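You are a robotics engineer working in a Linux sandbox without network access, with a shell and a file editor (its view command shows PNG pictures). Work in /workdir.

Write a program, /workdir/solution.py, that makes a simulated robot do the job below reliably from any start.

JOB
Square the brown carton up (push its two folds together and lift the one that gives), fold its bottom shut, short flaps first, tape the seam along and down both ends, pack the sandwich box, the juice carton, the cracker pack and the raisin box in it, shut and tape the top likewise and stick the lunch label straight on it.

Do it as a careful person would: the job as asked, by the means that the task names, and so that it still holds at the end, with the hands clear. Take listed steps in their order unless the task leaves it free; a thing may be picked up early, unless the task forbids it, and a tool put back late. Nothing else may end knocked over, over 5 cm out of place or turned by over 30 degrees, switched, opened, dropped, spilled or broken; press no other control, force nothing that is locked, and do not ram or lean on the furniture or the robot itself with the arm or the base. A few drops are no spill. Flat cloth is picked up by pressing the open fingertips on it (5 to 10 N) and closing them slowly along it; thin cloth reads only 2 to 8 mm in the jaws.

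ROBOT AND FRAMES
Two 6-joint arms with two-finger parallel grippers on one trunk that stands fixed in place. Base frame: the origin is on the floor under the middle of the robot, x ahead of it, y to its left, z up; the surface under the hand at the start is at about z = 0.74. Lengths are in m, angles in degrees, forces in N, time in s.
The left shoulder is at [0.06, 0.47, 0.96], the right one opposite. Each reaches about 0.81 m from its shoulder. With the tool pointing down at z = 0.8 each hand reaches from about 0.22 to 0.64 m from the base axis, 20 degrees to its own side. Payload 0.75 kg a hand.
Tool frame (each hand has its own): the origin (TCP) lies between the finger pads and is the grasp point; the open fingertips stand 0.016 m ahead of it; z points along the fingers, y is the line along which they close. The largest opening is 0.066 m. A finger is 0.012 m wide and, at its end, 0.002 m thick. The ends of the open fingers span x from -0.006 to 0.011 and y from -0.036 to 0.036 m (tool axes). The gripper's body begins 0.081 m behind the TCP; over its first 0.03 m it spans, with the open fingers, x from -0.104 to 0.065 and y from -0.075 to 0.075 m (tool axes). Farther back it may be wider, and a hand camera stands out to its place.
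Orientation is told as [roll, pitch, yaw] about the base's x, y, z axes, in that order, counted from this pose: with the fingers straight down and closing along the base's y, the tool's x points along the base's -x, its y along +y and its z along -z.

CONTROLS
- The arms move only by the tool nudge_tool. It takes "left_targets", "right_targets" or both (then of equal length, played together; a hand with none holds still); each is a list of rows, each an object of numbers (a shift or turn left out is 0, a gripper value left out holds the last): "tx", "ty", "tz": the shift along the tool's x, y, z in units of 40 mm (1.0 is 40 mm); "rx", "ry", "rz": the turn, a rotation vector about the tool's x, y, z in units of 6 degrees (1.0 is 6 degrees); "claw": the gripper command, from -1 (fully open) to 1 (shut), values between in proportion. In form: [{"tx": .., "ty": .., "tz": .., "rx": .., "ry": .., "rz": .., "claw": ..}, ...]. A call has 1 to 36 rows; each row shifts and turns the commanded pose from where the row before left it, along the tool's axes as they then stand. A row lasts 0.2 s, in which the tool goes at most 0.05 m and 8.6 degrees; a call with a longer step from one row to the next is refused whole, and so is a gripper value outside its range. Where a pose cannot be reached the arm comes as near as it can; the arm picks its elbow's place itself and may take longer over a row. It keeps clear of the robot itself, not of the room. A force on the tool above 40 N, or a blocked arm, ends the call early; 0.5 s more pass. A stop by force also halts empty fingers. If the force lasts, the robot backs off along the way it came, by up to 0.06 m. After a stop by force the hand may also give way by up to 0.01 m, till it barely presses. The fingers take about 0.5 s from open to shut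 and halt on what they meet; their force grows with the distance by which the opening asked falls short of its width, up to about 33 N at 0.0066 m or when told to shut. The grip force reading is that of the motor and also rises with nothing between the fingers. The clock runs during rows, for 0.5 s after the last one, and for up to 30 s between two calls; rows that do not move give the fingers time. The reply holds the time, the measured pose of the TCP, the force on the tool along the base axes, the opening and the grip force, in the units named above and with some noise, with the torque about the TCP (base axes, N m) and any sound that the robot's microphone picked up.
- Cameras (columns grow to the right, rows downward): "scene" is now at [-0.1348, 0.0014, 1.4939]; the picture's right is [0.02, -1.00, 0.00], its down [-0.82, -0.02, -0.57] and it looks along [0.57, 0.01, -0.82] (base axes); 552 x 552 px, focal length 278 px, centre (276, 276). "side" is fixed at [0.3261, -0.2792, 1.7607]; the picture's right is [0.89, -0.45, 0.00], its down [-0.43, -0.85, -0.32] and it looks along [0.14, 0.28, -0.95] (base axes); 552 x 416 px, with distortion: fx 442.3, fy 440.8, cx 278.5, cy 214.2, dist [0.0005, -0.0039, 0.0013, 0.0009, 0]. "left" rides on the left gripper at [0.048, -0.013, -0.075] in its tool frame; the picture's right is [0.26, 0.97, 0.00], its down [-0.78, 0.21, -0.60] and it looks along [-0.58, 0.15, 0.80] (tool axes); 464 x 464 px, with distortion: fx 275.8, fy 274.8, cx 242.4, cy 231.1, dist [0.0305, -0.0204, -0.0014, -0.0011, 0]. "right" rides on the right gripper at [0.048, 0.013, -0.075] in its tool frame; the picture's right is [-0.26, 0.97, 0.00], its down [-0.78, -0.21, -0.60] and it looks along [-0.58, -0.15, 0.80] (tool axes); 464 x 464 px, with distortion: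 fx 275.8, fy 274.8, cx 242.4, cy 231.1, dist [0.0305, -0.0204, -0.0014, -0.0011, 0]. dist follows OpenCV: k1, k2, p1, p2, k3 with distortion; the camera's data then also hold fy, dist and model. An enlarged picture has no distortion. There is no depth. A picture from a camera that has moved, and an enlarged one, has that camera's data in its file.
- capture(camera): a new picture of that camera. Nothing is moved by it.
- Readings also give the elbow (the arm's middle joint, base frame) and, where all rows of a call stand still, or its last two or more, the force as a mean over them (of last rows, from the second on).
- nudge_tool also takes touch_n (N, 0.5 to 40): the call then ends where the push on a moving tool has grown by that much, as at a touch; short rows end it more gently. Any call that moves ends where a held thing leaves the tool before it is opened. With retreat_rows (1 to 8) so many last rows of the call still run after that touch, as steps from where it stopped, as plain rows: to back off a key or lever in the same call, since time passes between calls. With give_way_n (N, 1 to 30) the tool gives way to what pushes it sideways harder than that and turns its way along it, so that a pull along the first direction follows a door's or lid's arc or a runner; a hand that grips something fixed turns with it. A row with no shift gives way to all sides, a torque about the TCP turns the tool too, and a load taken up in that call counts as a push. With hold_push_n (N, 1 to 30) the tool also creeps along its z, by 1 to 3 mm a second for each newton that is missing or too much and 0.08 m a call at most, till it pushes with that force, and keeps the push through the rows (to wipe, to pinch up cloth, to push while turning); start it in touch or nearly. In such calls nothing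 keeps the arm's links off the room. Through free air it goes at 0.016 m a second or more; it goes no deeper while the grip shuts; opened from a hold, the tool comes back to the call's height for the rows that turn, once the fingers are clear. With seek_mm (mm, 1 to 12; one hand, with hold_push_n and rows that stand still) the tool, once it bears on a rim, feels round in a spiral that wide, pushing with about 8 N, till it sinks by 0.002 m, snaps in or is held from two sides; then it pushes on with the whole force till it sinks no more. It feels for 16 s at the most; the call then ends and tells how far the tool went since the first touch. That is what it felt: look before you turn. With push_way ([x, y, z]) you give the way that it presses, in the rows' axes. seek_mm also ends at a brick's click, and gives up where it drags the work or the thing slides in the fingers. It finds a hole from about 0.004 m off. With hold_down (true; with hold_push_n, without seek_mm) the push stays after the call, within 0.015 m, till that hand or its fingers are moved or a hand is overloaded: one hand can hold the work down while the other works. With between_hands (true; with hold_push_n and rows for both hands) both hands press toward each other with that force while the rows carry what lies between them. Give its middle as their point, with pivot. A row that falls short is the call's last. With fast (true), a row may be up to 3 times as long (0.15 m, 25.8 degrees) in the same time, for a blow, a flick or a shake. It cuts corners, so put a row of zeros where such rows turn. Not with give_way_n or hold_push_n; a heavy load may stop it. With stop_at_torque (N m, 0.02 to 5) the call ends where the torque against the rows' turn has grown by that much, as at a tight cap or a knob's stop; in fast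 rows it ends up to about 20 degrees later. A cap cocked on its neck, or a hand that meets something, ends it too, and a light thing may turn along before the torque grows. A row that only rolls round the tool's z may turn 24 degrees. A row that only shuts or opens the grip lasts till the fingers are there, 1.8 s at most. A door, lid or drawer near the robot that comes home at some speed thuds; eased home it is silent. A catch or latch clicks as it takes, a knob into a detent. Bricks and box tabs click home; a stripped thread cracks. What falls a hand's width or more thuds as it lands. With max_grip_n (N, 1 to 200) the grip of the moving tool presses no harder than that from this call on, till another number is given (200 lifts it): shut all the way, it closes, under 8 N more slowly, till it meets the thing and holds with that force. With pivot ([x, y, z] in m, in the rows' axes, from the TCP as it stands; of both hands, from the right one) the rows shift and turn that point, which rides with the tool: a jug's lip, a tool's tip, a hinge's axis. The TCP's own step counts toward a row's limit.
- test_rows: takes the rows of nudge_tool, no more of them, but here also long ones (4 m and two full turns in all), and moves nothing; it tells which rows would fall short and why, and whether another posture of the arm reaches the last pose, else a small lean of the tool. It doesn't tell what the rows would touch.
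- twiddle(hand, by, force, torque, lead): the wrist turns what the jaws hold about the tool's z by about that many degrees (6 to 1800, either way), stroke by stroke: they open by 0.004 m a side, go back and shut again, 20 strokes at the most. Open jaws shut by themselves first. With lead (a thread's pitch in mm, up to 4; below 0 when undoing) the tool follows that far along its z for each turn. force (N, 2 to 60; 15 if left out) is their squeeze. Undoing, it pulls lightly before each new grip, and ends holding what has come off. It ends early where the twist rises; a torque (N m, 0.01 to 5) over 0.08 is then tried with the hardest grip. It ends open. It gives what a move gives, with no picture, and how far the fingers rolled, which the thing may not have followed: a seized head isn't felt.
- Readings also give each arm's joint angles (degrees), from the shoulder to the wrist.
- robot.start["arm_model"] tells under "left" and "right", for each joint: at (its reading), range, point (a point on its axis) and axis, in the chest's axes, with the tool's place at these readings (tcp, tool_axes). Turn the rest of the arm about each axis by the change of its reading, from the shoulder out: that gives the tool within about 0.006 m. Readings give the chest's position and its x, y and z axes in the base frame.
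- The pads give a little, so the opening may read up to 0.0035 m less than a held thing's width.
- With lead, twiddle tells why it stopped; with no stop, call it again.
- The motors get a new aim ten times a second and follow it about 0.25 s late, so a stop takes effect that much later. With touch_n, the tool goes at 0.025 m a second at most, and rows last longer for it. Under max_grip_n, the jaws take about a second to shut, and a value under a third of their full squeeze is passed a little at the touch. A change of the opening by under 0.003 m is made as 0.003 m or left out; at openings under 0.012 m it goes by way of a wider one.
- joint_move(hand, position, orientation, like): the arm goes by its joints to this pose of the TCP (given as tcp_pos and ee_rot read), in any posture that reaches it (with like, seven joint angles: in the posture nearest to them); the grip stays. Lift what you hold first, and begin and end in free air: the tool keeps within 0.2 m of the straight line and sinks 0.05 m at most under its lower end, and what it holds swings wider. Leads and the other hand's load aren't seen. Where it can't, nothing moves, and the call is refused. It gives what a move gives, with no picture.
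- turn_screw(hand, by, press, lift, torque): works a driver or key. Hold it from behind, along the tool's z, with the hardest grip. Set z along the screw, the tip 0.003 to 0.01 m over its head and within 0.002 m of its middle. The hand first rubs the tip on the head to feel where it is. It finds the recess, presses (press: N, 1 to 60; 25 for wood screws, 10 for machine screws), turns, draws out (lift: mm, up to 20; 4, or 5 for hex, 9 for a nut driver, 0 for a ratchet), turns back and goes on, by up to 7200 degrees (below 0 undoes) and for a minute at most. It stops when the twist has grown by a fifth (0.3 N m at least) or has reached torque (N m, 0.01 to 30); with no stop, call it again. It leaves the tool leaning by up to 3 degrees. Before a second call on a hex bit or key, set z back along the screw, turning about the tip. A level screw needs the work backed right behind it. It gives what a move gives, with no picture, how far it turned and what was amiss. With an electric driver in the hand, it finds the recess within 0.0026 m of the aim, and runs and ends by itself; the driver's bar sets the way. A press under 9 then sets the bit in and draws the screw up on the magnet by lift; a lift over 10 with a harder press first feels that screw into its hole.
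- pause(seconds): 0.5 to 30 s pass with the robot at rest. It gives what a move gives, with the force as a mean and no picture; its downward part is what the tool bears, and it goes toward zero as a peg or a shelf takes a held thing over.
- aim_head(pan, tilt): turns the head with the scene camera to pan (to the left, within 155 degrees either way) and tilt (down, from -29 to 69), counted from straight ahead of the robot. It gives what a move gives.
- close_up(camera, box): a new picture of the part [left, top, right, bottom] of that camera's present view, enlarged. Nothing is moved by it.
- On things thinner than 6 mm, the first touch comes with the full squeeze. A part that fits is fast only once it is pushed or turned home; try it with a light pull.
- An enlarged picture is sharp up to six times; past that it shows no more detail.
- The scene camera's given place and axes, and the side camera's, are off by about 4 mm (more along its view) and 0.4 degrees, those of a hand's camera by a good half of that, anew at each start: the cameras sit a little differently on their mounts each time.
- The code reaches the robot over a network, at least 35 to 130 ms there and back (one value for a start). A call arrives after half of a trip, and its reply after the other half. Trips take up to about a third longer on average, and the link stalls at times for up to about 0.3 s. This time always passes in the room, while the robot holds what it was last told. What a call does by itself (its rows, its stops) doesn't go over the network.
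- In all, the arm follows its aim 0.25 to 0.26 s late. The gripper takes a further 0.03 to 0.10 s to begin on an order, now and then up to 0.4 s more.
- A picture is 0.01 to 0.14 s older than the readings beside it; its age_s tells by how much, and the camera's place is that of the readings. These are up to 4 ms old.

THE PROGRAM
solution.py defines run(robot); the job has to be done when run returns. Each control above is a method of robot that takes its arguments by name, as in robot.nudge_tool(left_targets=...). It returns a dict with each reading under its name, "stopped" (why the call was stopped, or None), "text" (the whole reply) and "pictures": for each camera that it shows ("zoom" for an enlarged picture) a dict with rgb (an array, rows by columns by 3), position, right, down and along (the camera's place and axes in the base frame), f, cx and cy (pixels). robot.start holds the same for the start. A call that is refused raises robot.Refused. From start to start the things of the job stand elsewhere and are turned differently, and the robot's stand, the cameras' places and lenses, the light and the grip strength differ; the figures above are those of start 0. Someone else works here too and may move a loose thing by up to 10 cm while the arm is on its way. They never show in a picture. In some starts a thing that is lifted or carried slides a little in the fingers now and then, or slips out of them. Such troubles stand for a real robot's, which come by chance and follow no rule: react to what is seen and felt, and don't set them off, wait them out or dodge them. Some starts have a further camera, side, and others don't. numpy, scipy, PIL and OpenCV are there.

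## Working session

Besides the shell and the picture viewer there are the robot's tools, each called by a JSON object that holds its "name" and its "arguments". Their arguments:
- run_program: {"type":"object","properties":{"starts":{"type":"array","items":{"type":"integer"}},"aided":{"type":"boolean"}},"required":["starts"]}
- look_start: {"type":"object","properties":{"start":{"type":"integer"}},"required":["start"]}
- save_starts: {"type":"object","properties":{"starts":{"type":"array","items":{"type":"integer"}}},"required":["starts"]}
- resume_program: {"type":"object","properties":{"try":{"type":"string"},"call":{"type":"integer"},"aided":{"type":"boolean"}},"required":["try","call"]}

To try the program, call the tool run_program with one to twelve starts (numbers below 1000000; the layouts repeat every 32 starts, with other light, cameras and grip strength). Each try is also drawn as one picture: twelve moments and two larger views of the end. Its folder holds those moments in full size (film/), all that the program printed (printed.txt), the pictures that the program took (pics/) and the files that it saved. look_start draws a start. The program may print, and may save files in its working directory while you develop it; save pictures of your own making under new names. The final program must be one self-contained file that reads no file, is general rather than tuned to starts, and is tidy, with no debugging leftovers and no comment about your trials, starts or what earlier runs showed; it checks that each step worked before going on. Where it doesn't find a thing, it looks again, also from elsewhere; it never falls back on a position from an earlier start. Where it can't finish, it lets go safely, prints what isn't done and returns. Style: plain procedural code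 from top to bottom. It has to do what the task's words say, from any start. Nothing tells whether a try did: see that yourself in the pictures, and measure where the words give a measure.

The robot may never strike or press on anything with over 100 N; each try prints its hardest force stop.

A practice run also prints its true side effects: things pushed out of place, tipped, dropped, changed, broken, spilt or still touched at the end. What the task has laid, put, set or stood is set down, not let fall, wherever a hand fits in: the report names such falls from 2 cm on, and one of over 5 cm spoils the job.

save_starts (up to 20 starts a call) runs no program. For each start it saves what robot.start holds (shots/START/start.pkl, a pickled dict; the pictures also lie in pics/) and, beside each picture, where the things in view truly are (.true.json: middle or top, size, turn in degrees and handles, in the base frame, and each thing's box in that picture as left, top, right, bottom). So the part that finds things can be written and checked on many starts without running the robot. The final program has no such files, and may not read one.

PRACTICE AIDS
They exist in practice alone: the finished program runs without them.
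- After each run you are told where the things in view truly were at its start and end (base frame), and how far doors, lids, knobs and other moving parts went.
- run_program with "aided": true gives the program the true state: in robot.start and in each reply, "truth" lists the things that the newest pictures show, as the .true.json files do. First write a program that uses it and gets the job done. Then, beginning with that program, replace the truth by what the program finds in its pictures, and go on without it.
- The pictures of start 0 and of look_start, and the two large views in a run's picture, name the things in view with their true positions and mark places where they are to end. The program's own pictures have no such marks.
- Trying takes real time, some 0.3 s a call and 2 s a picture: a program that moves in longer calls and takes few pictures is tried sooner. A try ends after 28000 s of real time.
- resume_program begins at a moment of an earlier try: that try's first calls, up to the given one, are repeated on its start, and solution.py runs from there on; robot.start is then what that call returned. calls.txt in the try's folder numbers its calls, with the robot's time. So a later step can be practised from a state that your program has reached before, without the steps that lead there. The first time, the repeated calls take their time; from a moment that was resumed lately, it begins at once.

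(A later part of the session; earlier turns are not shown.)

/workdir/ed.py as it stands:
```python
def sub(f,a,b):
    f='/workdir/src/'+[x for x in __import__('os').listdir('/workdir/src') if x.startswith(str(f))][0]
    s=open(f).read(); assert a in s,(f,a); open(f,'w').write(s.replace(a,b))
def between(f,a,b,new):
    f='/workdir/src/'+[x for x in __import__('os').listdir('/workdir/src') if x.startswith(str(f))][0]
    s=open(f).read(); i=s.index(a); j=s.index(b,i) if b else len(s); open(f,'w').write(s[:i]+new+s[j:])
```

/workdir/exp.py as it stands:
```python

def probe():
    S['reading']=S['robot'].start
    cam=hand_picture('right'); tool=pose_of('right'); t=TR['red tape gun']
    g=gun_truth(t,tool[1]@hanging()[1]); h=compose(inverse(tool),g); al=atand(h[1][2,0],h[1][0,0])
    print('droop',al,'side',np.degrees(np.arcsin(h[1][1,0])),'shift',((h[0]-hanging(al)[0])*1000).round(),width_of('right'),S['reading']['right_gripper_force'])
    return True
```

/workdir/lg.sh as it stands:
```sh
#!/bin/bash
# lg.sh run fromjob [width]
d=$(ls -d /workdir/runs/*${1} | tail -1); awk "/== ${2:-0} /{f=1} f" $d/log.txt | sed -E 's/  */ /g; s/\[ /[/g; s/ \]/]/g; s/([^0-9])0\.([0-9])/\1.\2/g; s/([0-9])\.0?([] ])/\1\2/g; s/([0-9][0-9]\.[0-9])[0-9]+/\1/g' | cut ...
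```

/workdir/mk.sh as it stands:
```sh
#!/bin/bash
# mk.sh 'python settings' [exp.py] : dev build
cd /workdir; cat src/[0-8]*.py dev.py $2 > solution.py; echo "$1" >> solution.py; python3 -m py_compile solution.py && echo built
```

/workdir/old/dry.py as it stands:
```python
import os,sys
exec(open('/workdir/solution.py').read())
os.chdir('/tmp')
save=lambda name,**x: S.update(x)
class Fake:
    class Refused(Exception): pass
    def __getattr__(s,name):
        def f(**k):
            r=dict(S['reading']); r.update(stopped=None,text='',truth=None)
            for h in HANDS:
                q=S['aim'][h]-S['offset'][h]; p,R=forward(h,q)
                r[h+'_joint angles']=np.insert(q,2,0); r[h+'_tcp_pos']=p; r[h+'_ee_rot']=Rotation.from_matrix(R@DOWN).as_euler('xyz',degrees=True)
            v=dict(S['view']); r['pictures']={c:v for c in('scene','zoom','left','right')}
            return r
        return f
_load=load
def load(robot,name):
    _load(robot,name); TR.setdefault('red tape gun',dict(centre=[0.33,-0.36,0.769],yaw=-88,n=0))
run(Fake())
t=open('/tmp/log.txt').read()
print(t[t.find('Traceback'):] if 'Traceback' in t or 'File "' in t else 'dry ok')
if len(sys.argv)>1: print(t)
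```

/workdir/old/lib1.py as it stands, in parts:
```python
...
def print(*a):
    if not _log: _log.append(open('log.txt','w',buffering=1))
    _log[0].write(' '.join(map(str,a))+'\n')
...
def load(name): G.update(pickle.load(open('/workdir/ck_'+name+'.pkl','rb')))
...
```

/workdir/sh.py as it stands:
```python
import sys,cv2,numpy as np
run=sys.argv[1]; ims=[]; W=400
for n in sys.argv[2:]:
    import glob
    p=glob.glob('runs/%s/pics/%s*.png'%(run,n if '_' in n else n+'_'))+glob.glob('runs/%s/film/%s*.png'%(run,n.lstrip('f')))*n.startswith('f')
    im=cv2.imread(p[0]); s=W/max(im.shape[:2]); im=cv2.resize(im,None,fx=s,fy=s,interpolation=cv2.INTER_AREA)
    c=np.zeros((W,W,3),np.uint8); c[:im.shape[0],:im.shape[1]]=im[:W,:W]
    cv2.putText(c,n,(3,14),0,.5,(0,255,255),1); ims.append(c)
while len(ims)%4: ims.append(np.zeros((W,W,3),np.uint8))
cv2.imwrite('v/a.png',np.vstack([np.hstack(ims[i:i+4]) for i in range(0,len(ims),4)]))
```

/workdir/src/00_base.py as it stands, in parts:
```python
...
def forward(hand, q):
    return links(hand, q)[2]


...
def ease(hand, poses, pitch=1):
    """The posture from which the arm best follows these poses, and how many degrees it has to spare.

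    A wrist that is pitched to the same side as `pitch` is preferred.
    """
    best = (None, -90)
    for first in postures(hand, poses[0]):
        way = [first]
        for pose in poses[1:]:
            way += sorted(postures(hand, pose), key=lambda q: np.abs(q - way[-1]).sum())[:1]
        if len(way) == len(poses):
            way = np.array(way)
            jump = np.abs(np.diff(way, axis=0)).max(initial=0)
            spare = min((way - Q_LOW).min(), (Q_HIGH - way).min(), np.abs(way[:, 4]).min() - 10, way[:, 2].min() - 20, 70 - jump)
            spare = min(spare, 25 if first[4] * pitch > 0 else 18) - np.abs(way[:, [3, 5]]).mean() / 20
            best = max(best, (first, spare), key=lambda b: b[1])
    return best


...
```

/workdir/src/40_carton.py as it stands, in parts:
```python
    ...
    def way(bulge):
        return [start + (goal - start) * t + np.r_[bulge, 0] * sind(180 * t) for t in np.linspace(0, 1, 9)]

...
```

```bash
cd /workdir && python3 - <<'E'
import pickle,numpy as np
np.set_printoptions(precision=3,suppress=True,linewidth=200)
r=pickle.load(open('runs/101_start132/rec.pkl','rb'))
for n,sent,aim,rd in r[0]:
    if 353<=n<=360 or 370<=n<=376: print(n,'aim',aim['left'].round(1),rd['left_tcp_pos'],rd['left_ee_rot'],rd['left_ft_force'],rd['left_gripper_width'],rd['left_gripper_force'])
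for n in (352,355,369,372):
    if n in r[1]:
        t=r[1][n][1]; t=t['things'] if isinstance(t,dict) else t
        print(n,[(x['name'],x['centre'],x.get('yaw'),x.get('size')) for x in t if 'raisin' in x['name'] or 'tray' in x['name']])
E
python3 sh.py 101_start132 355 372
```

```text
353 aim [   6.5    0.8  144.7   40.8   38.  -114.4] [0.2914, 0.3614, 0.8282] [-3.0, -25.5, -82.0] [-4.5, -0.2, 1.6] 0.0655 0.1
354 aim [   6.5    7.5  145.7   48.4   32.5 -123.8] [0.2961, 0.3616, 0.7989] [-2.2, -25.7, -82.2] [0.9, 0.0, 4.1] 0.0655 0.1
356 aim [   5.7    8.6  145.8   49.7   31.9 -126. ] [0.2952, 0.3638, 0.7934] [-2.5, -25.7, -82.3] [1.4, 0.6, 4.4] 0.0597 0.1
357 aim [   5.7   14.7  145.9   58.3   28.2 -136. ] [0.2952, 0.3659, 0.7702] [-2.3, -25.4, -81.8] [-2.1, 2.9, 16.7] 0.0604 2.2
358 aim [   5.7   14.7  145.9   58.3   28.2 -136. ] [0.2863, 0.365, 0.77] [-3.8, -25.7, -81.3] [-2.4, 0.5, 7.3] 0.0412 25.2
359 aim [   5.4   14.9  147.1   58.2   29.1 -136. ] [0.2869, 0.3651, 0.7704] [-3.9, -25.7, -81.3] [-0.6, -0.7, -5.9] 0.0424 0.5
360 aim [   5.4   14.9  147.1   58.2   29.1 -136. ] [0.2877, 0.3653, 0.7711] [-3.8, -25.6, -81.3] [0.0, 1.3, -5.8] 0.0574 0.0
370 aim [ 36.8   7.5 134.9 -23.2  55.1 143.8] [0.2777, 0.3852, 0.83] [0.8, -23.8, 95.3] [-4.2, 2.5, 2.6] 0.0659 0.0
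371 aim [ 36.8  13.1 135.8 -25.2  49.2 147.2] [0.2764, 0.3864, 0.7983] [0.8, -23.9, 95.0] [0.8, -1.4, 3.2] 0.0659 0.1
373 aim [ 36.7  14.2 135.5 -25.1  48.6 148.3] [0.2768, 0.3861, 0.7921] [0.8, -24.4, 96.2] [-3.2, 2.3, 4.0] 0.06 0.1
374 aim [ 36.7  19.2 135.6 -27.3  44.  151.4] [0.2782, 0.3857, 0.7699] [0.3, -24.0, 96.4] [1.3, -2.2, 3.4] 0.06 0.0
375 aim [ 36.7  19.2 135.6 -27.3  44.  151.4] [0.2778, 0.3858, 0.769] [0.4, -24.0, 96.4] [-2.1, 0.9, 5.0] 0.041 25.0
376 aim [ 36.7  13.2 135.5 -24.7  49.5 147.7] [0.2776, 0.3854, 0.7985] [0.5, -23.9, 96.2] [-0.4, -0.5, -7.8] 0.041 24.5
352 [('raisin box', [0.292, 0.373, 0.755], -86.0, [0.062, 0.042, 0.022]), ('lunch tray', [0.405, 0.38, 0.745], -86.0, [0.17, 0.3, 0.01])]
355 [('raisin box', [0.292, 0.373, 0.755], -86.0, [0.062, 0.042, 0.022]), ('lunch tray', [0.405, 0.38, 0.745], -86.0, [0.17, 0.3, 0.01])]
369 [('raisin box', [0.281, 0.373, 0.755], -88.0, [0.062, 0.042, 0.022]), ('lunch tray', [0.405, 0.38, 0.745], -86.0, [0.17, 0.3, 0.01])]
372 [('raisin box', [0.281, 0.373, 0.755], -88.0, [0.062, 0.042, 0.022]), ('lunch tray', [0.405, 0.38, 0.745], -86.0, [0.17, 0.3, 0.01])]Traceback (most recent call last):
  File "/workdir/sh.py", line 6, in <module>
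    im=cv2.imread(p[0]); s=W/max(im.shape[:2]); im=cv2.resize(im,None,fx=s,fy=s,interpolation=cv2.INTER_AREA)
                  ~^^^
IndexError: list index out of range
```

```bash
cd /workdir && cat > _e.py <<'E'
from ed import *
sub('00','np.abs(way[:, 4]).min() - 10,','(way[:, 4] * np.sign(first[4])).min() - 10,')
E
python3 _e.py && cat dry.py && cat drylib.py | cut -c1-220 && python3 dry.py 6 3 10
```

```text
exec(open('/workdir/drylib.py').read())
for s in map(int,sys.argv[1:]):
    setup(s); t0=time.time(); G0=numbers_of(S['at']['gun'])
    print('--- layout',s,S['carton'][:3])
    for k,(name,f,*a) in enumerate(JOB):
        if k==0: continue
        NOW['k']=k
        try:
            f(*a)
            if f is pack and a[0] in S['things']: f(*a)
            if k in(6,16): is_taped(lying(S['carton'],ON_FLAPS if k==6 else ON_BOTTOM))
            while k==1 and S['skew']>80: n=len(OUT); d=S['drags']>0; f(*a); d and OUT.__delitem__(slice(n,None))
        except Trouble as e: OUT.append(f'TROUBLE {e} '+'<'.join(fr.name for fr in traceback.extract_tb(e.__traceback__)[::-1][:4])); let_go('left'); let_go('right')
        if OUT: print(k,' ; '.join(OUT)); OUT.clear()
    print('gun',numbers_of(S['at']['gun'])-G0,end=' '); print('clock',round(S['reading']['clock']),'cpu',round(time.time()-t0))
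# offline run of the planner on the true layouts, with the seeing mocked
import sys,glob,time,warnings,traceback
warnings.filterwarnings('ignore')
for f in sorted(glob.glob('/workdir/src/[0-8]*.py')): exec(compile(open(f).read(),f,'exec'))
import lay,pickle
np.set_printoptions(precision=3,suppress=True,linewidth=200)
EDGE={10:0.35,6:0.296,15:0.3,23:0.28}
OUT=[]
def note(*a):
    if a[0]=='place': OUT.append(f"{a[1]} {a[2]}")
    if a[0]=='gun' and a[1]: OUT.append(f'gunlean {a[1]}')
    if a[0]=="hold": OUT.append(f"hold {a[1][0]} {[float(v) for v in a[2]]} {a[3]}")
    if a[0]=='room': OUT.append(f'room {a[1]:.3f}')
    if a[0]=='slid': OUT.append(f'slid {a[1]}')
    if a[0]=='grasps': OUT.append(str(round(a[1],1)))
wg=watch=seen=seen_gun=tape_pictures=st=lambda *a:None
class Fake:
    class Refused(Exception): pass
    def __getattr__(s,name):
        def f(**k):
            r=dict(S['reading']); r.update(stopped=None,text='')
            rows=max(len(k.get('left_targets',[])),len(k.get('right_targets',[]))); r['clock']+=rows*0.2+0.6+k.get('seconds',0)
            for h in HANDS:
                q=S['aim'][h]-S['offset'][h]; p,R=forward(h,q)
                r[h+'_joint angles']=np.insert(q,2,0); r[h+'_tcp_pos']=p; r[h+'_ee_rot']=Rotation.from_matrix(R@DOWN).as_euler('xyz',degrees=True)
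            return r
        return f
head_picture=hand_picture=lambda *a:dict(right=X,down=Y)
NOW={}
def see_carton(*stances):
    park(*HANDS); k=NOW['k']; note_carton(stances[0],S['carton'],88 if k==1 else 0,(88,88,52,52) if k in(6,16) else SHUT if k in(7,17) else OPEN); return stances[0]
confirm_carton=lambda:None; fit_carton=lambda cam,stance,start,free=True:start; tr=lambda:''
tape_shown=lambda *a:np.ones(3); lab=lambda:''
find_flat_carton=lambda:(S['carton'][:3],None)
settle=lambda cam,parts,pose,*a:pose
gun_slide=lambda:vec(48,0,0); sway=lambda *a:None
gun_parts=label_parts=colour=pack_weights=lambda *a:np.zeros(1)
share=lambda *a:1; share_inside=lambda *a:0; under=lambda *a:(0,1)
look_for_gun=look_for_feeder=lambda:None
seek=lambda name,*a:S['at'][name]
find_label=lambda *a:None
_bo=best_of; best_of=lambda *a:_bo(*a) if len(a)>3 else (vec(47,0,0),1)
def jaws(hand,opening,rows=3,**o): return 0.02 if o.get('max_grip_n')==15 else 0.04 if hand=='left' else 0.003
_route=route
def route(hand,a,b):
    r=_route(hand,a,b); g=min(clearance(hand,q,obstacles(hand)) for q in r); lim=min(0.012,clearance(hand,a,obstacles(hand))-0.005,clearance(hand,b,obstacles(hand))-0.005)
    if (g<lim or g<0) and S['holding']!='label': OUT.append(f"<{hand} gap {g:.3f} ends {clearance(hand,a,obstacles(hand)):.3f} {clearance(hand,b,obstacles(hand)):.3f}>")
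    return r
def truth(s):
    T=lay.things(s)
    for f in glob.glob(f'/workdir/runs/05[46]_start{34 if s==2 else s}/data.pkl'):
        t=pickle.load(open(f,'rb'))['label'][1]; t=t if isinstance(t,dict) and 'things' not in t else {x['name']:x for x in t}
        for n,x in t.items(): T.setdefault(n,x)
    return T
def setup(s):
    T=truth(s); f=Fake(); f.start=pickle.load(open(f'/workdir/shots/{s}/start.pkl','rb')); S.clear(); NOW.clear(); begin(f)
    c=T['brown carton']; S['carton']=np.r_[c['centre'][:2]+0.075*heading(c['yaw'])[:2],c['yaw']]; S['edge']=EDGE.get(s,0.24); note_carton('on its side',S['carton'],88)
    mark("back", (vec(max(0.58, S["edge"] + 0.34, footprint(S["carton"], FLAT)[:, 0].max() + 0.01), 0, TABLE), np.eye(3)), (0, -0.22), (0.3, 0.21, 0.27))
    for n in PACKS: note_pack(n,(vec(*T[n]['centre']),rz(T[n]['yaw'])))
    a, b = S["at"]["sandwich box"][0], S["at"]["raisin box"][0]
    mark("tray", lying([*(a + b)[:2] / 2, atand(*(a - b)[1::-1])], TABLE), (-0.148, -0.085, 0), (0.152, 0.085, 0.01))
    S["left edge"]=footprint([*(a + b)[:2] / 2, atand(*(a - b)[1::-1])],(0.15,0.085))[:,1].max()+0.04
    if s==15: T['red tape gun']=dict(centre=[0.408,-0.331,0.769],yaw=-92)
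    g=T.get('red tape gun',dict(centre=[0.33,-0.36,0.769],yaw=-88)); note_gun((vec(*g['centre']),rz(g['yaw'])))
    l=T['lunch label']; S['at']['label']=(vec(*l['centre']),rz(l['yaw']+90)); mark("feeder", S["at"]["label"], (-0.057, -0.06, -0.075), (0.086, 0.06, 0.001))
def explain(cost,x):
    global lack
    L=[]; l0=lack
    def lack(room,wanted):
        v=l0(room,wanted)
        if v>1.5:
            fs=[f for f in traceback.extract_stack()[:-1] if '/src/' in f.filename and f.name not in('strains','<genexpr>')]
            fr=sys._getframe(1); loc=fr.f_locals; what=''
            if fr.f_code.co_name=='crowding':
                what=min(S['things'].items(),key=lambda nb:gap_to(loc['points'],[nb[1]]) if nb[0] not in loc['but'] else 1)[0]; loc=fr.f_back.f_locals
            elif fr.f_code.co_name=='strain': what='stretch' if wanted==0.05 else 'ease' if wanted==0.005 else 'body'
            L.append(f"{loc.get('hand','')[:1]} {what} {room*1000:.0f}")
        return v
    cost(x); lack=l0
    return L
_bp=best_place
def best_place(cost,wish,steps):
    x=_bp(cost,wish,steps)
    if len(x)>1:
        e=explain(cost,x)
        if e: OUT.append('{'+', '.join(e)+'}')
    else: OUT.pop()
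    return x
--- layout 6 [   0.442   -0.128 -111.   ]
1 room 0.141 ; [  0.365  -0.015 -85.5     0.1  ] 14.11 ; { tray 8, l ease 0} ; [-0.064 -0.034] 13.64 ; hold l [-0.02, -25.0, 24.0] 1 ; hold r [-0.02, 50.0, 12.0] 0
2 [  0.381  -0.01  -90.   ] 0.0
4 [  0.351  -0.085 -28.   ] 0.93 ; [0. 0.] 0.0
7 [ 0.415 -0.015 -7.   ] 0.39
8 [  0.371   0.06  -99.   ] 50.11 ; { back -4, l back -4, l stretch -72, l ease -90,  back -44, l back -44, l stretch -27, l ease 0,  back -44, l back -44, l stretch -27, l ease 0,  back -15, l back -15, l stretch -42, l ease -90,  back -23, l back -23, l stretch 34,  back -23, l back -23, l stretch 34, l stretch -14, l stretch -7, l stretch 7,  cracker pack -0, l stretch -23, l ease -90,  cracker pack -0}
9 6511.3 ; [ 0.37  0.28 72.5 ] 0.73 ; {l carton 2} ; 0.7
10 1463.6 ; [ 0.375  0.28  65.   ] 0.65 ; 0.7
11 0.1
12 0.1
14 [  0.366  -0.05  -28.   ] 0.0 ; [0. 0.] 0.0
gun [0. 0. 0.] clock 788 cpu 26
--- layout 3 [  0.398   0.064 -83.   ]
1 room 0.021 ; [  0.375   0.07  -99.      0.14 ] 5.47 ; { tray 15} ; [-0.007  0.   ] 2.26 ; hold l [-0.02, -50.0, 12.0] 0 ; hold r [-0.02, 50.0, 12.0] 0
2 [   0.345    0.025 -108.   ] 0.24
4 [  0.325  -0.05  -28.   ] 32.0 ; { feeder 6,   2, r stretch 15} ; [0.004 0.007] 0.78
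5 [  0.325  -0.05  -28.   ] 32.0 ; { feeder 6,   2, r stretch 15}
6 [  0.325  -0.05  -28.   ] 32.0 ; { feeder 6,   2, r stretch 15} ; gunlean 4
7 [  0.41    0.105 -13.   ] 0.4
8 [   0.355    0.05  -102.   ] 20.38 ; {l ease 0, l ease -20, l ease -2, l ease -2, l ease -18, l ease -90} ; <left gap 0.012 ends 0.112 0.018>
9 0.3
10 1.5
11 16.2
12 2.4
14 [  0.335  -0.035 -31.   ] 31.53 ; { feeder 7, r stretch 17,   3, r stretch 36} ; [-0.004  0.   ] 0.06
15 [  0.335  -0.035 -31.   ] 31.53 ; { feeder 7, r stretch 17,   3, r stretch 36}
16 [  0.335  -0.035 -31.   ] 31.53 ; { feeder 7, r stretch 17,   3, r stretch 36}
17 [  0.335  -0.035 -31.   ] 31.53 ; { feeder 7, r stretch 17,   3, r stretch 36}
gun [ 0.009 -0.     0.   ] clock 760 cpu 32
--- layout 10 [  0.52   -0.127 -73.   ]
1 room 0.124 ; [  0.47  -0.09 -90.     0.12] 0.37 ; [0.007 0.015] 3.61 ; { gun handle 4,  gun handle 3} ; hold l [-0.02, -75.0, 24.0] 2 ; hold r [-0.02, 50.0, 12.0] 0
2 [  0.435  -0.01  -91.5  ] 0.23
4 [  0.395  -0.085 -28.   ] 58.01 ; {l stretch 15, r stretch 12} ; [0. 0.] 0.0
5 [  0.395  -0.085 -28.   ] 58.01 ; {l stretch 15, r stretch 12}
6 [  0.395  -0.085 -28.   ] 58.01 ; {l stretch 15, r stretch 12} ; <right gap 0.001 ends 0.082 0.013>
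7 [  0.44   0.   -10.  ] 0.0
8 [   0.415    0.03  -121.5  ] 31.58 ; {l stretch 18, l stretch 24, l stretch -11, l stretch -44, l ease -90, l stretch 29,  carton -5, l carton -5, l stretch 27,  carton -19, l carton -19, l stretch -4, l stretch -90, l ease -90, l stretch -66, l ease -90,  carton -4, l carton -4, l stretch -117, l ease -90, l stretch 36}
9 0.0
10 0.0
11 0.0
12 2.3
14 [  0.405  -0.055 -28.   ] 8.51 ; {l stretch 30, r stretch 29} ; [-0.004 -0.011] 0.59
gun [0. 0. 0.] clock 741 cpu 24
```

```bash
cd /workdir && sed -n 157,172p runs/101_start102/calls.txt | tr '\n' ';'; python3 - <<'E'
import pickle,numpy as np
np.set_printoptions(precision=3,suppress=True,linewidth=200)
r=pickle.load(open('runs/101_start102/rec.pkl','rb'))
for n,sent,aim,rd in r[0]:
    if 158<=n<=170: print(n,'L',rd['left_tcp_pos'],rd['left_ft_force'],np.round(rd['left_joint angles'])[[4,5]], '| R',rd['right_tcp_pos'],rd['right_ft_force'])
E
python3 - <<'E'
import cv2,glob,numpy as np
fs=sorted(glob.glob('/workdir/runs/101_start102/film/*.png'))[6:12]
ims=[cv2.resize(cv2.imread(f),(480,360)) for f in fs]
cv2.imwrite('/workdir/v/a.png',np.vstack([np.hstack(ims[:3]),np.hstack(ims[3:])]))
E
```

```text
157 258.9 s nudge_tool;158 260.1 s nudge_tool;159 260.9 s nudge_tool;160 263.7 s nudge_tool;161 264.8 s nudge_tool;162 266.0 s nudge_tool;163 268.1 s nudge_tool;164 271.6 s nudge_tool;165 274.6 s nudge_tool;166 295.2 s pause;167 298.1 s nudge_tool;168 298.9 s nudge_tool;169 300.5 s nudge_tool;170 302.7 s nudge_tool;171 302.8 s close_up;172 306.3 s nudge_tool;158 L [0.3343, 0.0604, 0.763] [-3.8, 8.1, 2.6] [-8. 21.] | R [0.4254, -0.2504, 0.849] [-7.3, -2.9, 1.8]
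159 L [0.3344, 0.0553, 0.7652] [-1.6, 4.7, -2.7] [-8. 21.] | R [0.4229, -0.2445, 0.8481] [-1.1, -3.0, 2.6]
160 L [0.3491, 0.0025, 0.7683] [0.6, 1.1, 4.3] [15.  1.] | R [0.411, -0.1953, 0.9162] [-6.0, -8.5, 0.9]
161 L [0.3492, 0.0025, 0.7682] [0.2, 1.7, 3.4] [15.  1.] | R [0.4077, -0.1932, 0.9092] [-6.0, -7.4, -0.7]
162 L [0.3445, 0.0203, 0.7773] [5.8, -7.0, -5.8] [20.  1.] | R [0.4048, -0.1894, 0.9092] [-5.7, -5.0, -0.8]
163 L [0.3267, 0.0584, 0.9291] [2.1, -3.0, -3.9] [ 6. 21.] | R [0.4032, -0.187, 0.9093] [-5.1, -3.7, 0.5]
164 L [0.1889, 0.4082, 1.0825] [-1.3, -0.1, -6.1] [ -3. 109.] | R [0.4034, -0.1866, 0.9095] [-3.4, -3.2, 0.4]
165 L [0.1891, 0.4089, 1.0832] [-0.9, -0.1, -4.0] [ -3. 109.] | R [0.3732, -0.0813, 0.8717] [-6.2, -6.3, 0.8]
166 L [0.1896, 0.4088, 1.0848] [-0.6, -0.5, -0.2] [ -3. 109.] | R [0.3746, -0.079, 0.8722] [-1.8, -2.3, 1.4]
167 L [0.1896, 0.4088, 1.0849] [-1.0, 0.2, -1.4] [ -3. 109.] | R [0.4069, -0.1868, 0.9145] [8.6, 6.4, -2.3]
168 L [0.1896, 0.4088, 1.085] [-0.3, 0.3, 0.2] [ -3. 109.] | R [0.4082, -0.186, 0.9389] [-0.6, -0.1, -5.3]
169 L [0.1896, 0.4088, 1.085] [0.3, -0.3, -0.2] [ -3. 109.] | R [0.4318, -0.2617, 0.9988] [0.2, 0.9, -5.4]
170 L [0.1896, 0.4088, 1.085] [-1.4, -0.4, 0.2] [ -3. 109.] | R [0.1901, -0.4262, 1.0427] [3.5, 1.4, 1.5]
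```

View /workdir/v/a.png

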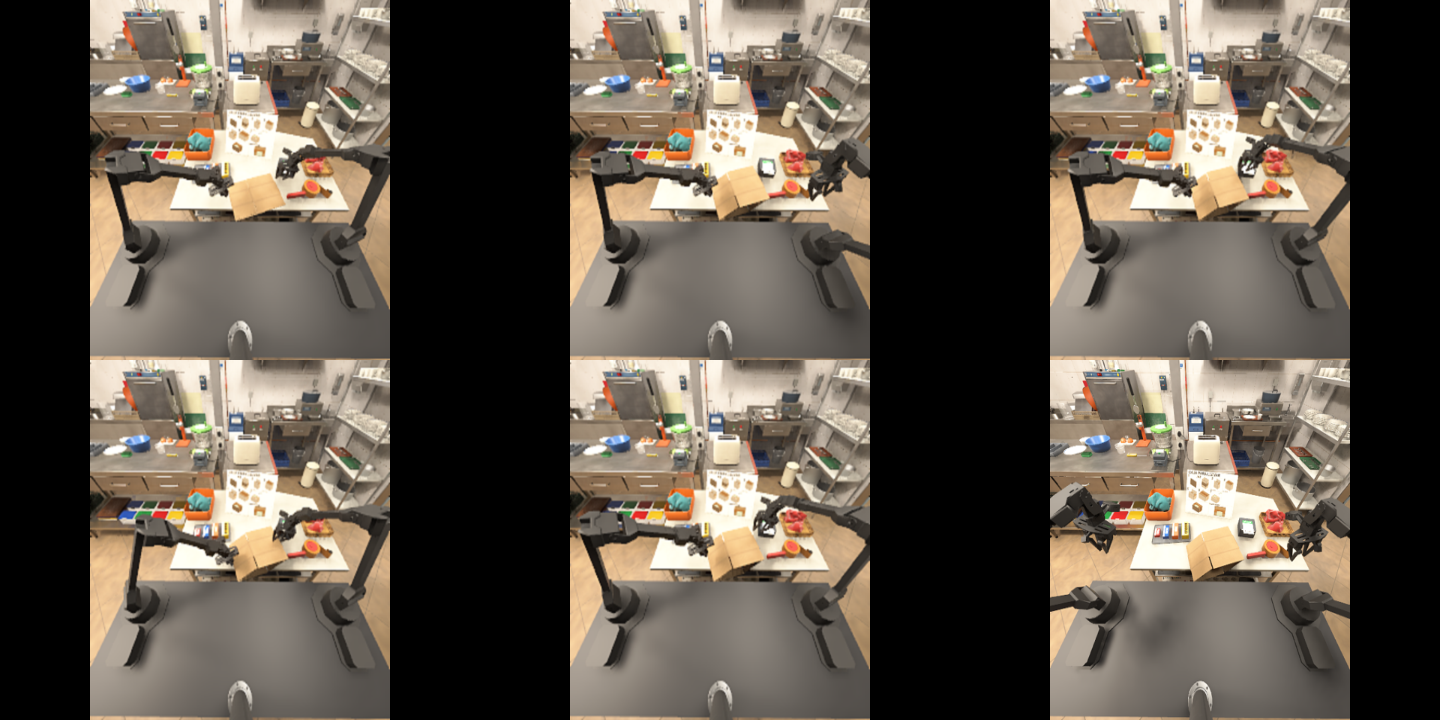

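```bash
cd /workdir && ./mk.sh "RESUME=('101_start102',1);UNTIL=2;WATCH=True"
```

```text
built
```

{"name": "resume_program", "arguments": {"try": "101_start102", "call": 147, "aided": true}}

```text
start 102: the program ran to its end; ended at 385 s after 64 calls; force stops 1, the hardest at 47 N; side effects: none; picture: runs/102_start102/film.png
truly, at the start (base frame, m): brown carton middle [0.469, -0.058, 0.742], turned -111.0 degrees; sandwich box middle [0.574, 0.123, 0.764], turned -175.0 degrees; brown carton inside top [0.428, -0.042, 0.818], turned -111.0 degrees; juice carton middle [0.568, 0.201, 0.763], turned -175.0 degrees; cracker pack middle [0.561, 0.274, 0.758], turned -175.0 degrees; raisin box middle [0.556, 0.344, 0.755], turned -175.0 degrees; lunch label middle [0.558, -0.362, 0.815], turned -98.0 degrees; brown carton back bottom flap middle [0.333, -0.166, 0.751], turned to 0.0 degrees (shut 90.0, open 0.0); brown carton front bottom flap middle [0.386, -0.026, 0.742], turned to 0.0 degrees (shut 90.0, open 0.0); brown carton left bottom flap middle [0.4, 0.001, 0.748], turned to 0.0 degrees (shut 90.0, open 0.0); brown carton back wall middle [0.416, -0.198, 0.751], turned to 178.0 degrees (shut 90.0, open 0.0); brown carton left wall middle [0.48, -0.029, 0.748], turned to 2.0 degrees (shut 90.0, open 0.0); lunch tray middle [0.565, 0.231, 0.745], turned -175.0 degrees; brown carton back top flap middle [0.499, -0.229, 0.751], turned to 0.0 degrees (shut 90.0, open 0.0); brown carton front top flap middle [0.552, -0.089, 0.742], turned to 0.0 degrees (shut 90.0, open 0.0); brown carton left top flap middle [0.559, -0.059, 0.748], turned to 0.0 degrees (shut 90.0, open 0.0)
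truly, at the end (base frame, m): brown carton middle [0.412, -0.2, 0.742], turned -75.0 degrees; sandwich box middle [0.574, 0.123, 0.764], turned -175.0 degrees; juice carton middle [0.568, 0.201, 0.763], turned -175.0 degrees; cracker pack middle [0.561, 0.274, 0.758], turned -175.0 degrees; raisin box middle [0.556, 0.344, 0.755], turned -175.0 degrees; lunch label middle [0.558, -0.362, 0.815], turned -98.0 degrees; brown carton back bottom flap middle [0.326, -0.219, 0.895], turned to 0.3 degrees (shut 90.0, open 0.0); brown carton right bottom flap middle [0.358, -0.323, 0.818], turned to 1.3 degrees (shut 90.0, open 0.0); brown carton back wall middle [0.411, -0.196, 0.895], turned to 88.3 degrees (shut 90.0, open 0.0); brown carton right wall middle [0.44, -0.301, 0.819], turned to 91.7 degrees (shut 90.0, open 0.0); red tape gun middle [0.407, -0.474, 0.769], turned -80.0 degrees; brown carton front bottom flap middle [0.327, -0.224, 0.742], turned to 0.5 degrees (shut 90.0, open 0.0); brown carton left bottom flap middle [0.302, -0.117, 0.819], turned to -0.0 degrees (shut 90.0, open 0.0); brown carton back top flap middle [0.497, -0.173, 0.895], turned to 0.1 degrees (shut 90.0, open 0.0); brown carton right top flap middle [0.522, -0.279, 0.819], turned to -0.1 degrees (shut 90.0, open 0.0); brown carton left wall middle [0.384, -0.095, 0.819], turned to 91.7 degrees (shut 90.0, open 0.0)
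truly, parts that move: brown carton back bottom flap turns from 90 (shut) to 0 (open) degrees: 0 at the start, 0 to 0.3 on the way, 0.3 at the end; brown carton front bottom flap turns from 90 (shut) to 0 (open) degrees: 0 at the start, 0 to 0.5 on the way, 0.5 at the end; brown carton left bottom flap turns from 90 (shut) to 0 (open) degrees: 0 at the start, 0 to 0 on the way, -0 at the end; brown carton back wall turns from 90 (shut) to 0 (open) degrees: 178 at the start, 45 to 178 on the way, 88.3 at the end; brown carton left wall turns from 90 (shut) to 0 (open) degrees: 2 at the start, 2 to 135 on the way, 91.7 at the end; brown carton back top flap turns from 90 (shut) to 0 (open) degrees: 0 at the start, 0 to 0.1 on the way, 0.1 at the end; brown carton front top flap turns from 90 (shut) to 0 (open) degrees: 0 at the start, 0 to 1.1 on the way, 0.8 at the end; brown carton left top flap turns from 90 (shut) to 0 (open) degrees: 0 at the start, 0 to 0 on the way, 0 at the end
Starting the step anew, since a move was cut short (stopped in row 4 (left hand): the force on the tool passed its limit at 47 N (the readings are from after the stop)).
Stopped, since until. Not done: stand it bottom up; fold the short bottom flaps; turn it for taping; fold the long bottom flaps; tape the bottom; lay it on its end; stand it upright; pack the sandwich box; pack the juice carton; pack the cracker pack; pack the raisin box; fold the short top flaps; turn it for taping; fold the long top flaps; tape the top; stick the label on
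```

```bash
cd /workdir && ./lg.sh 102_start102 1 220
```

```text
[59] == 1 square_up t=110 cpu=1
[61] seen on its side [.387 -.111] [-74 58 0 0 0 0] .020 | m[.385 -.108 .784] y-73 t0 
[64] STOP stopped in row 4 (left hand): the force on the tool passed its limit at 47 N (the readings are from after the stop); the commanded
[64] TROUBLE a move was cut short (stopped in row 4 (left hand): the force on the tool passed its limit at 47 N (the readings are from after the stop))
[73] seen on its side [.387 -.111] [-74 58 0 0 0 0] .020 | m[.385 -.108 .784] y-73 t0 
[77] confirm [0 0 0] 0
[81] table 2.200 [-7.6 13 15.8]
[83] l p[.335 .057 .764] d[-0 1.3 -.1] a.3 F[-4.2 8.3 2.7] w.0 q[57 35 103 -8 21 80]
[83] r p[.427 -.252 .85] d[-.6 -1.8 -.7] a.3 F[-4.4 -1.2 3] w.066 q[20 19 111 35 44 -20]
[85] 32 | m[.384 -.107 .788] y-73 t0 lw=37 F [0 1 -6] [1 -0 4]
[87] 88 | m[.405 -.169 .824] y-73 t3 lw=89 rw=89 F [3 -4 0] [1 -2 -4]
[94] over | m[.395 -.141 .789] y-74 t0 lw=38 F [1 -1 -1] [-2 -2 1]
[99] seen on its side [.397 -.145] [-74 53 0 0 0 0] .020 | m[.395 -.141 .789] y-74 t0 
[103] confirm [0 0 0] 0
[107] table 2.200 [-2.8 5.7 10.7]
[109] l p[.348 .019 .767] d[.1 .6 1.2] a.8 F[-5.2 9.1 2.9] w.0 q[59 40 92 -8 27 80]
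[109] r p[.435 -.282 .863] d[.1 -.9 .2] a.2 F[3.3 .5 2.7] w.066 q[16 17 111 34 48 -23]
[111] 88 | m[.415 -.195 .819] y-74 t0 lw=90 rbf=1 rw=90 F [5 -8 0] [2 -2 0]
[118] over | m[.4 -.143 .796] y-75 t0 lw=135 rbf=1 rw=135 F [2 -1 -1] [-3 -4 8]
[123] seen on its side [.414 -.201] [-75 -2 0 0 0 0] .020 | m[.411 -.198 .819] y-75 t0 rbf=1 rw=92
[123] == end t=385 cpu=6
```

```bash
cd /workdir && python3 - <<'E'
import pickle,numpy as np,glob
for f in sorted(glob.glob('src/0*.py')): exec(open(f).read())
np.set_printoptions(precision=4,suppress=True,linewidth=200)
r=pickle.load(open('runs/101_start102/rec.pkl','rb')); off=r[2][1]
for n,sent,aim,rd in r[0]:
    if 172<=n<=177 or 150<=n<=157:
        q=np.delete(rd['left_joint angles'],2); print(n,'aim',forward('left',aim['left'])[0],'is',forward('left',q+off['left'])[0],rd['left_ft_force'],q,rd['left_gripper_width'])
E
```

```text
150 aim [0.3304 0.0693 0.8418] is [0.3319 0.0687 0.8444] [-4.7, 5.3, 1.8] [ 56.9  22.9 105.2  -5.9  30.4  77.3] 0.0
151 aim [0.3304 0.0693 0.7798] is [0.3309 0.0698 0.7806] [1.8, -2.2, 3.5] [ 56.9  30.9 106.9  -7.9  20.9  79.6] 0.0
153 aim [0.3304 0.0693 0.7628] is [0.3303 0.0711 0.7629] [-0.1, 1.7, 2.7] [ 56.9  33.3 107.   -9.   18.7  80.8] 0.0
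154 aim [0.3304 0.0693 0.7568] is [0.3288 0.0719 0.7567] [-4.2, 5.7, 6.2] [ 57.   34.1 107.   -9.2  18.3  80.9] 0.0
155 aim [0.3304 0.0693 0.7548] is [0.3289 0.0719 0.7567] [-7.4, 10.7, 13.0] [ 57.   34.1 107.   -9.3  18.3  80.9] 0.0
156 aim [0.3304 0.0693 0.7528] is [0.3302 0.0712 0.7574] [-10.2, 15.7, 23.8] [ 56.9  34.1 106.9  -9.2  18.1  80.6] 0.0
157 aim [0.3304 0.0693 0.7644] is [0.33   0.0709 0.7617] [1.7, -4.2, -6.7] [ 56.9  33.5 106.9  -8.7  18.7  80.3] 0.0
172 aim [0.3291 0.0937 0.8423] is [0.3289 0.0868 0.8511] [-3.9, 7.0, 0.4] [ 56.4  21.3 105.   -6.7  36.9  75.7] 0.0
173 aim [0.3291 0.0937 0.8423] is [0.3302 0.0849 0.8509] [-3.6, 6.9, 1.1] [ 56.4  21.6 104.6  -6.7  36.8  75.8] 0.0
174 aim [0.3291 0.0937 0.7803] is [0.328  0.089  0.7907] [2.1, -2.0, 3.2] [ 56.4  28.3 107.9  -9.1  26.6  78.5] 0.0
176 aim [0.3291 0.0937 0.7628] is [0.3272 0.0905 0.7747] [1.7, -1.7, 3.0] [ 56.4  30.3 108.5 -10.1  24.   79.6] 0.0
177 aim [0.3291 0.0937 0.7628] is [0.3265 0.0915 0.7733] [0.0, -1.3, 2.9] [ 56.3  30.4 108.6  -9.5  24.   79.2] 0.015
```

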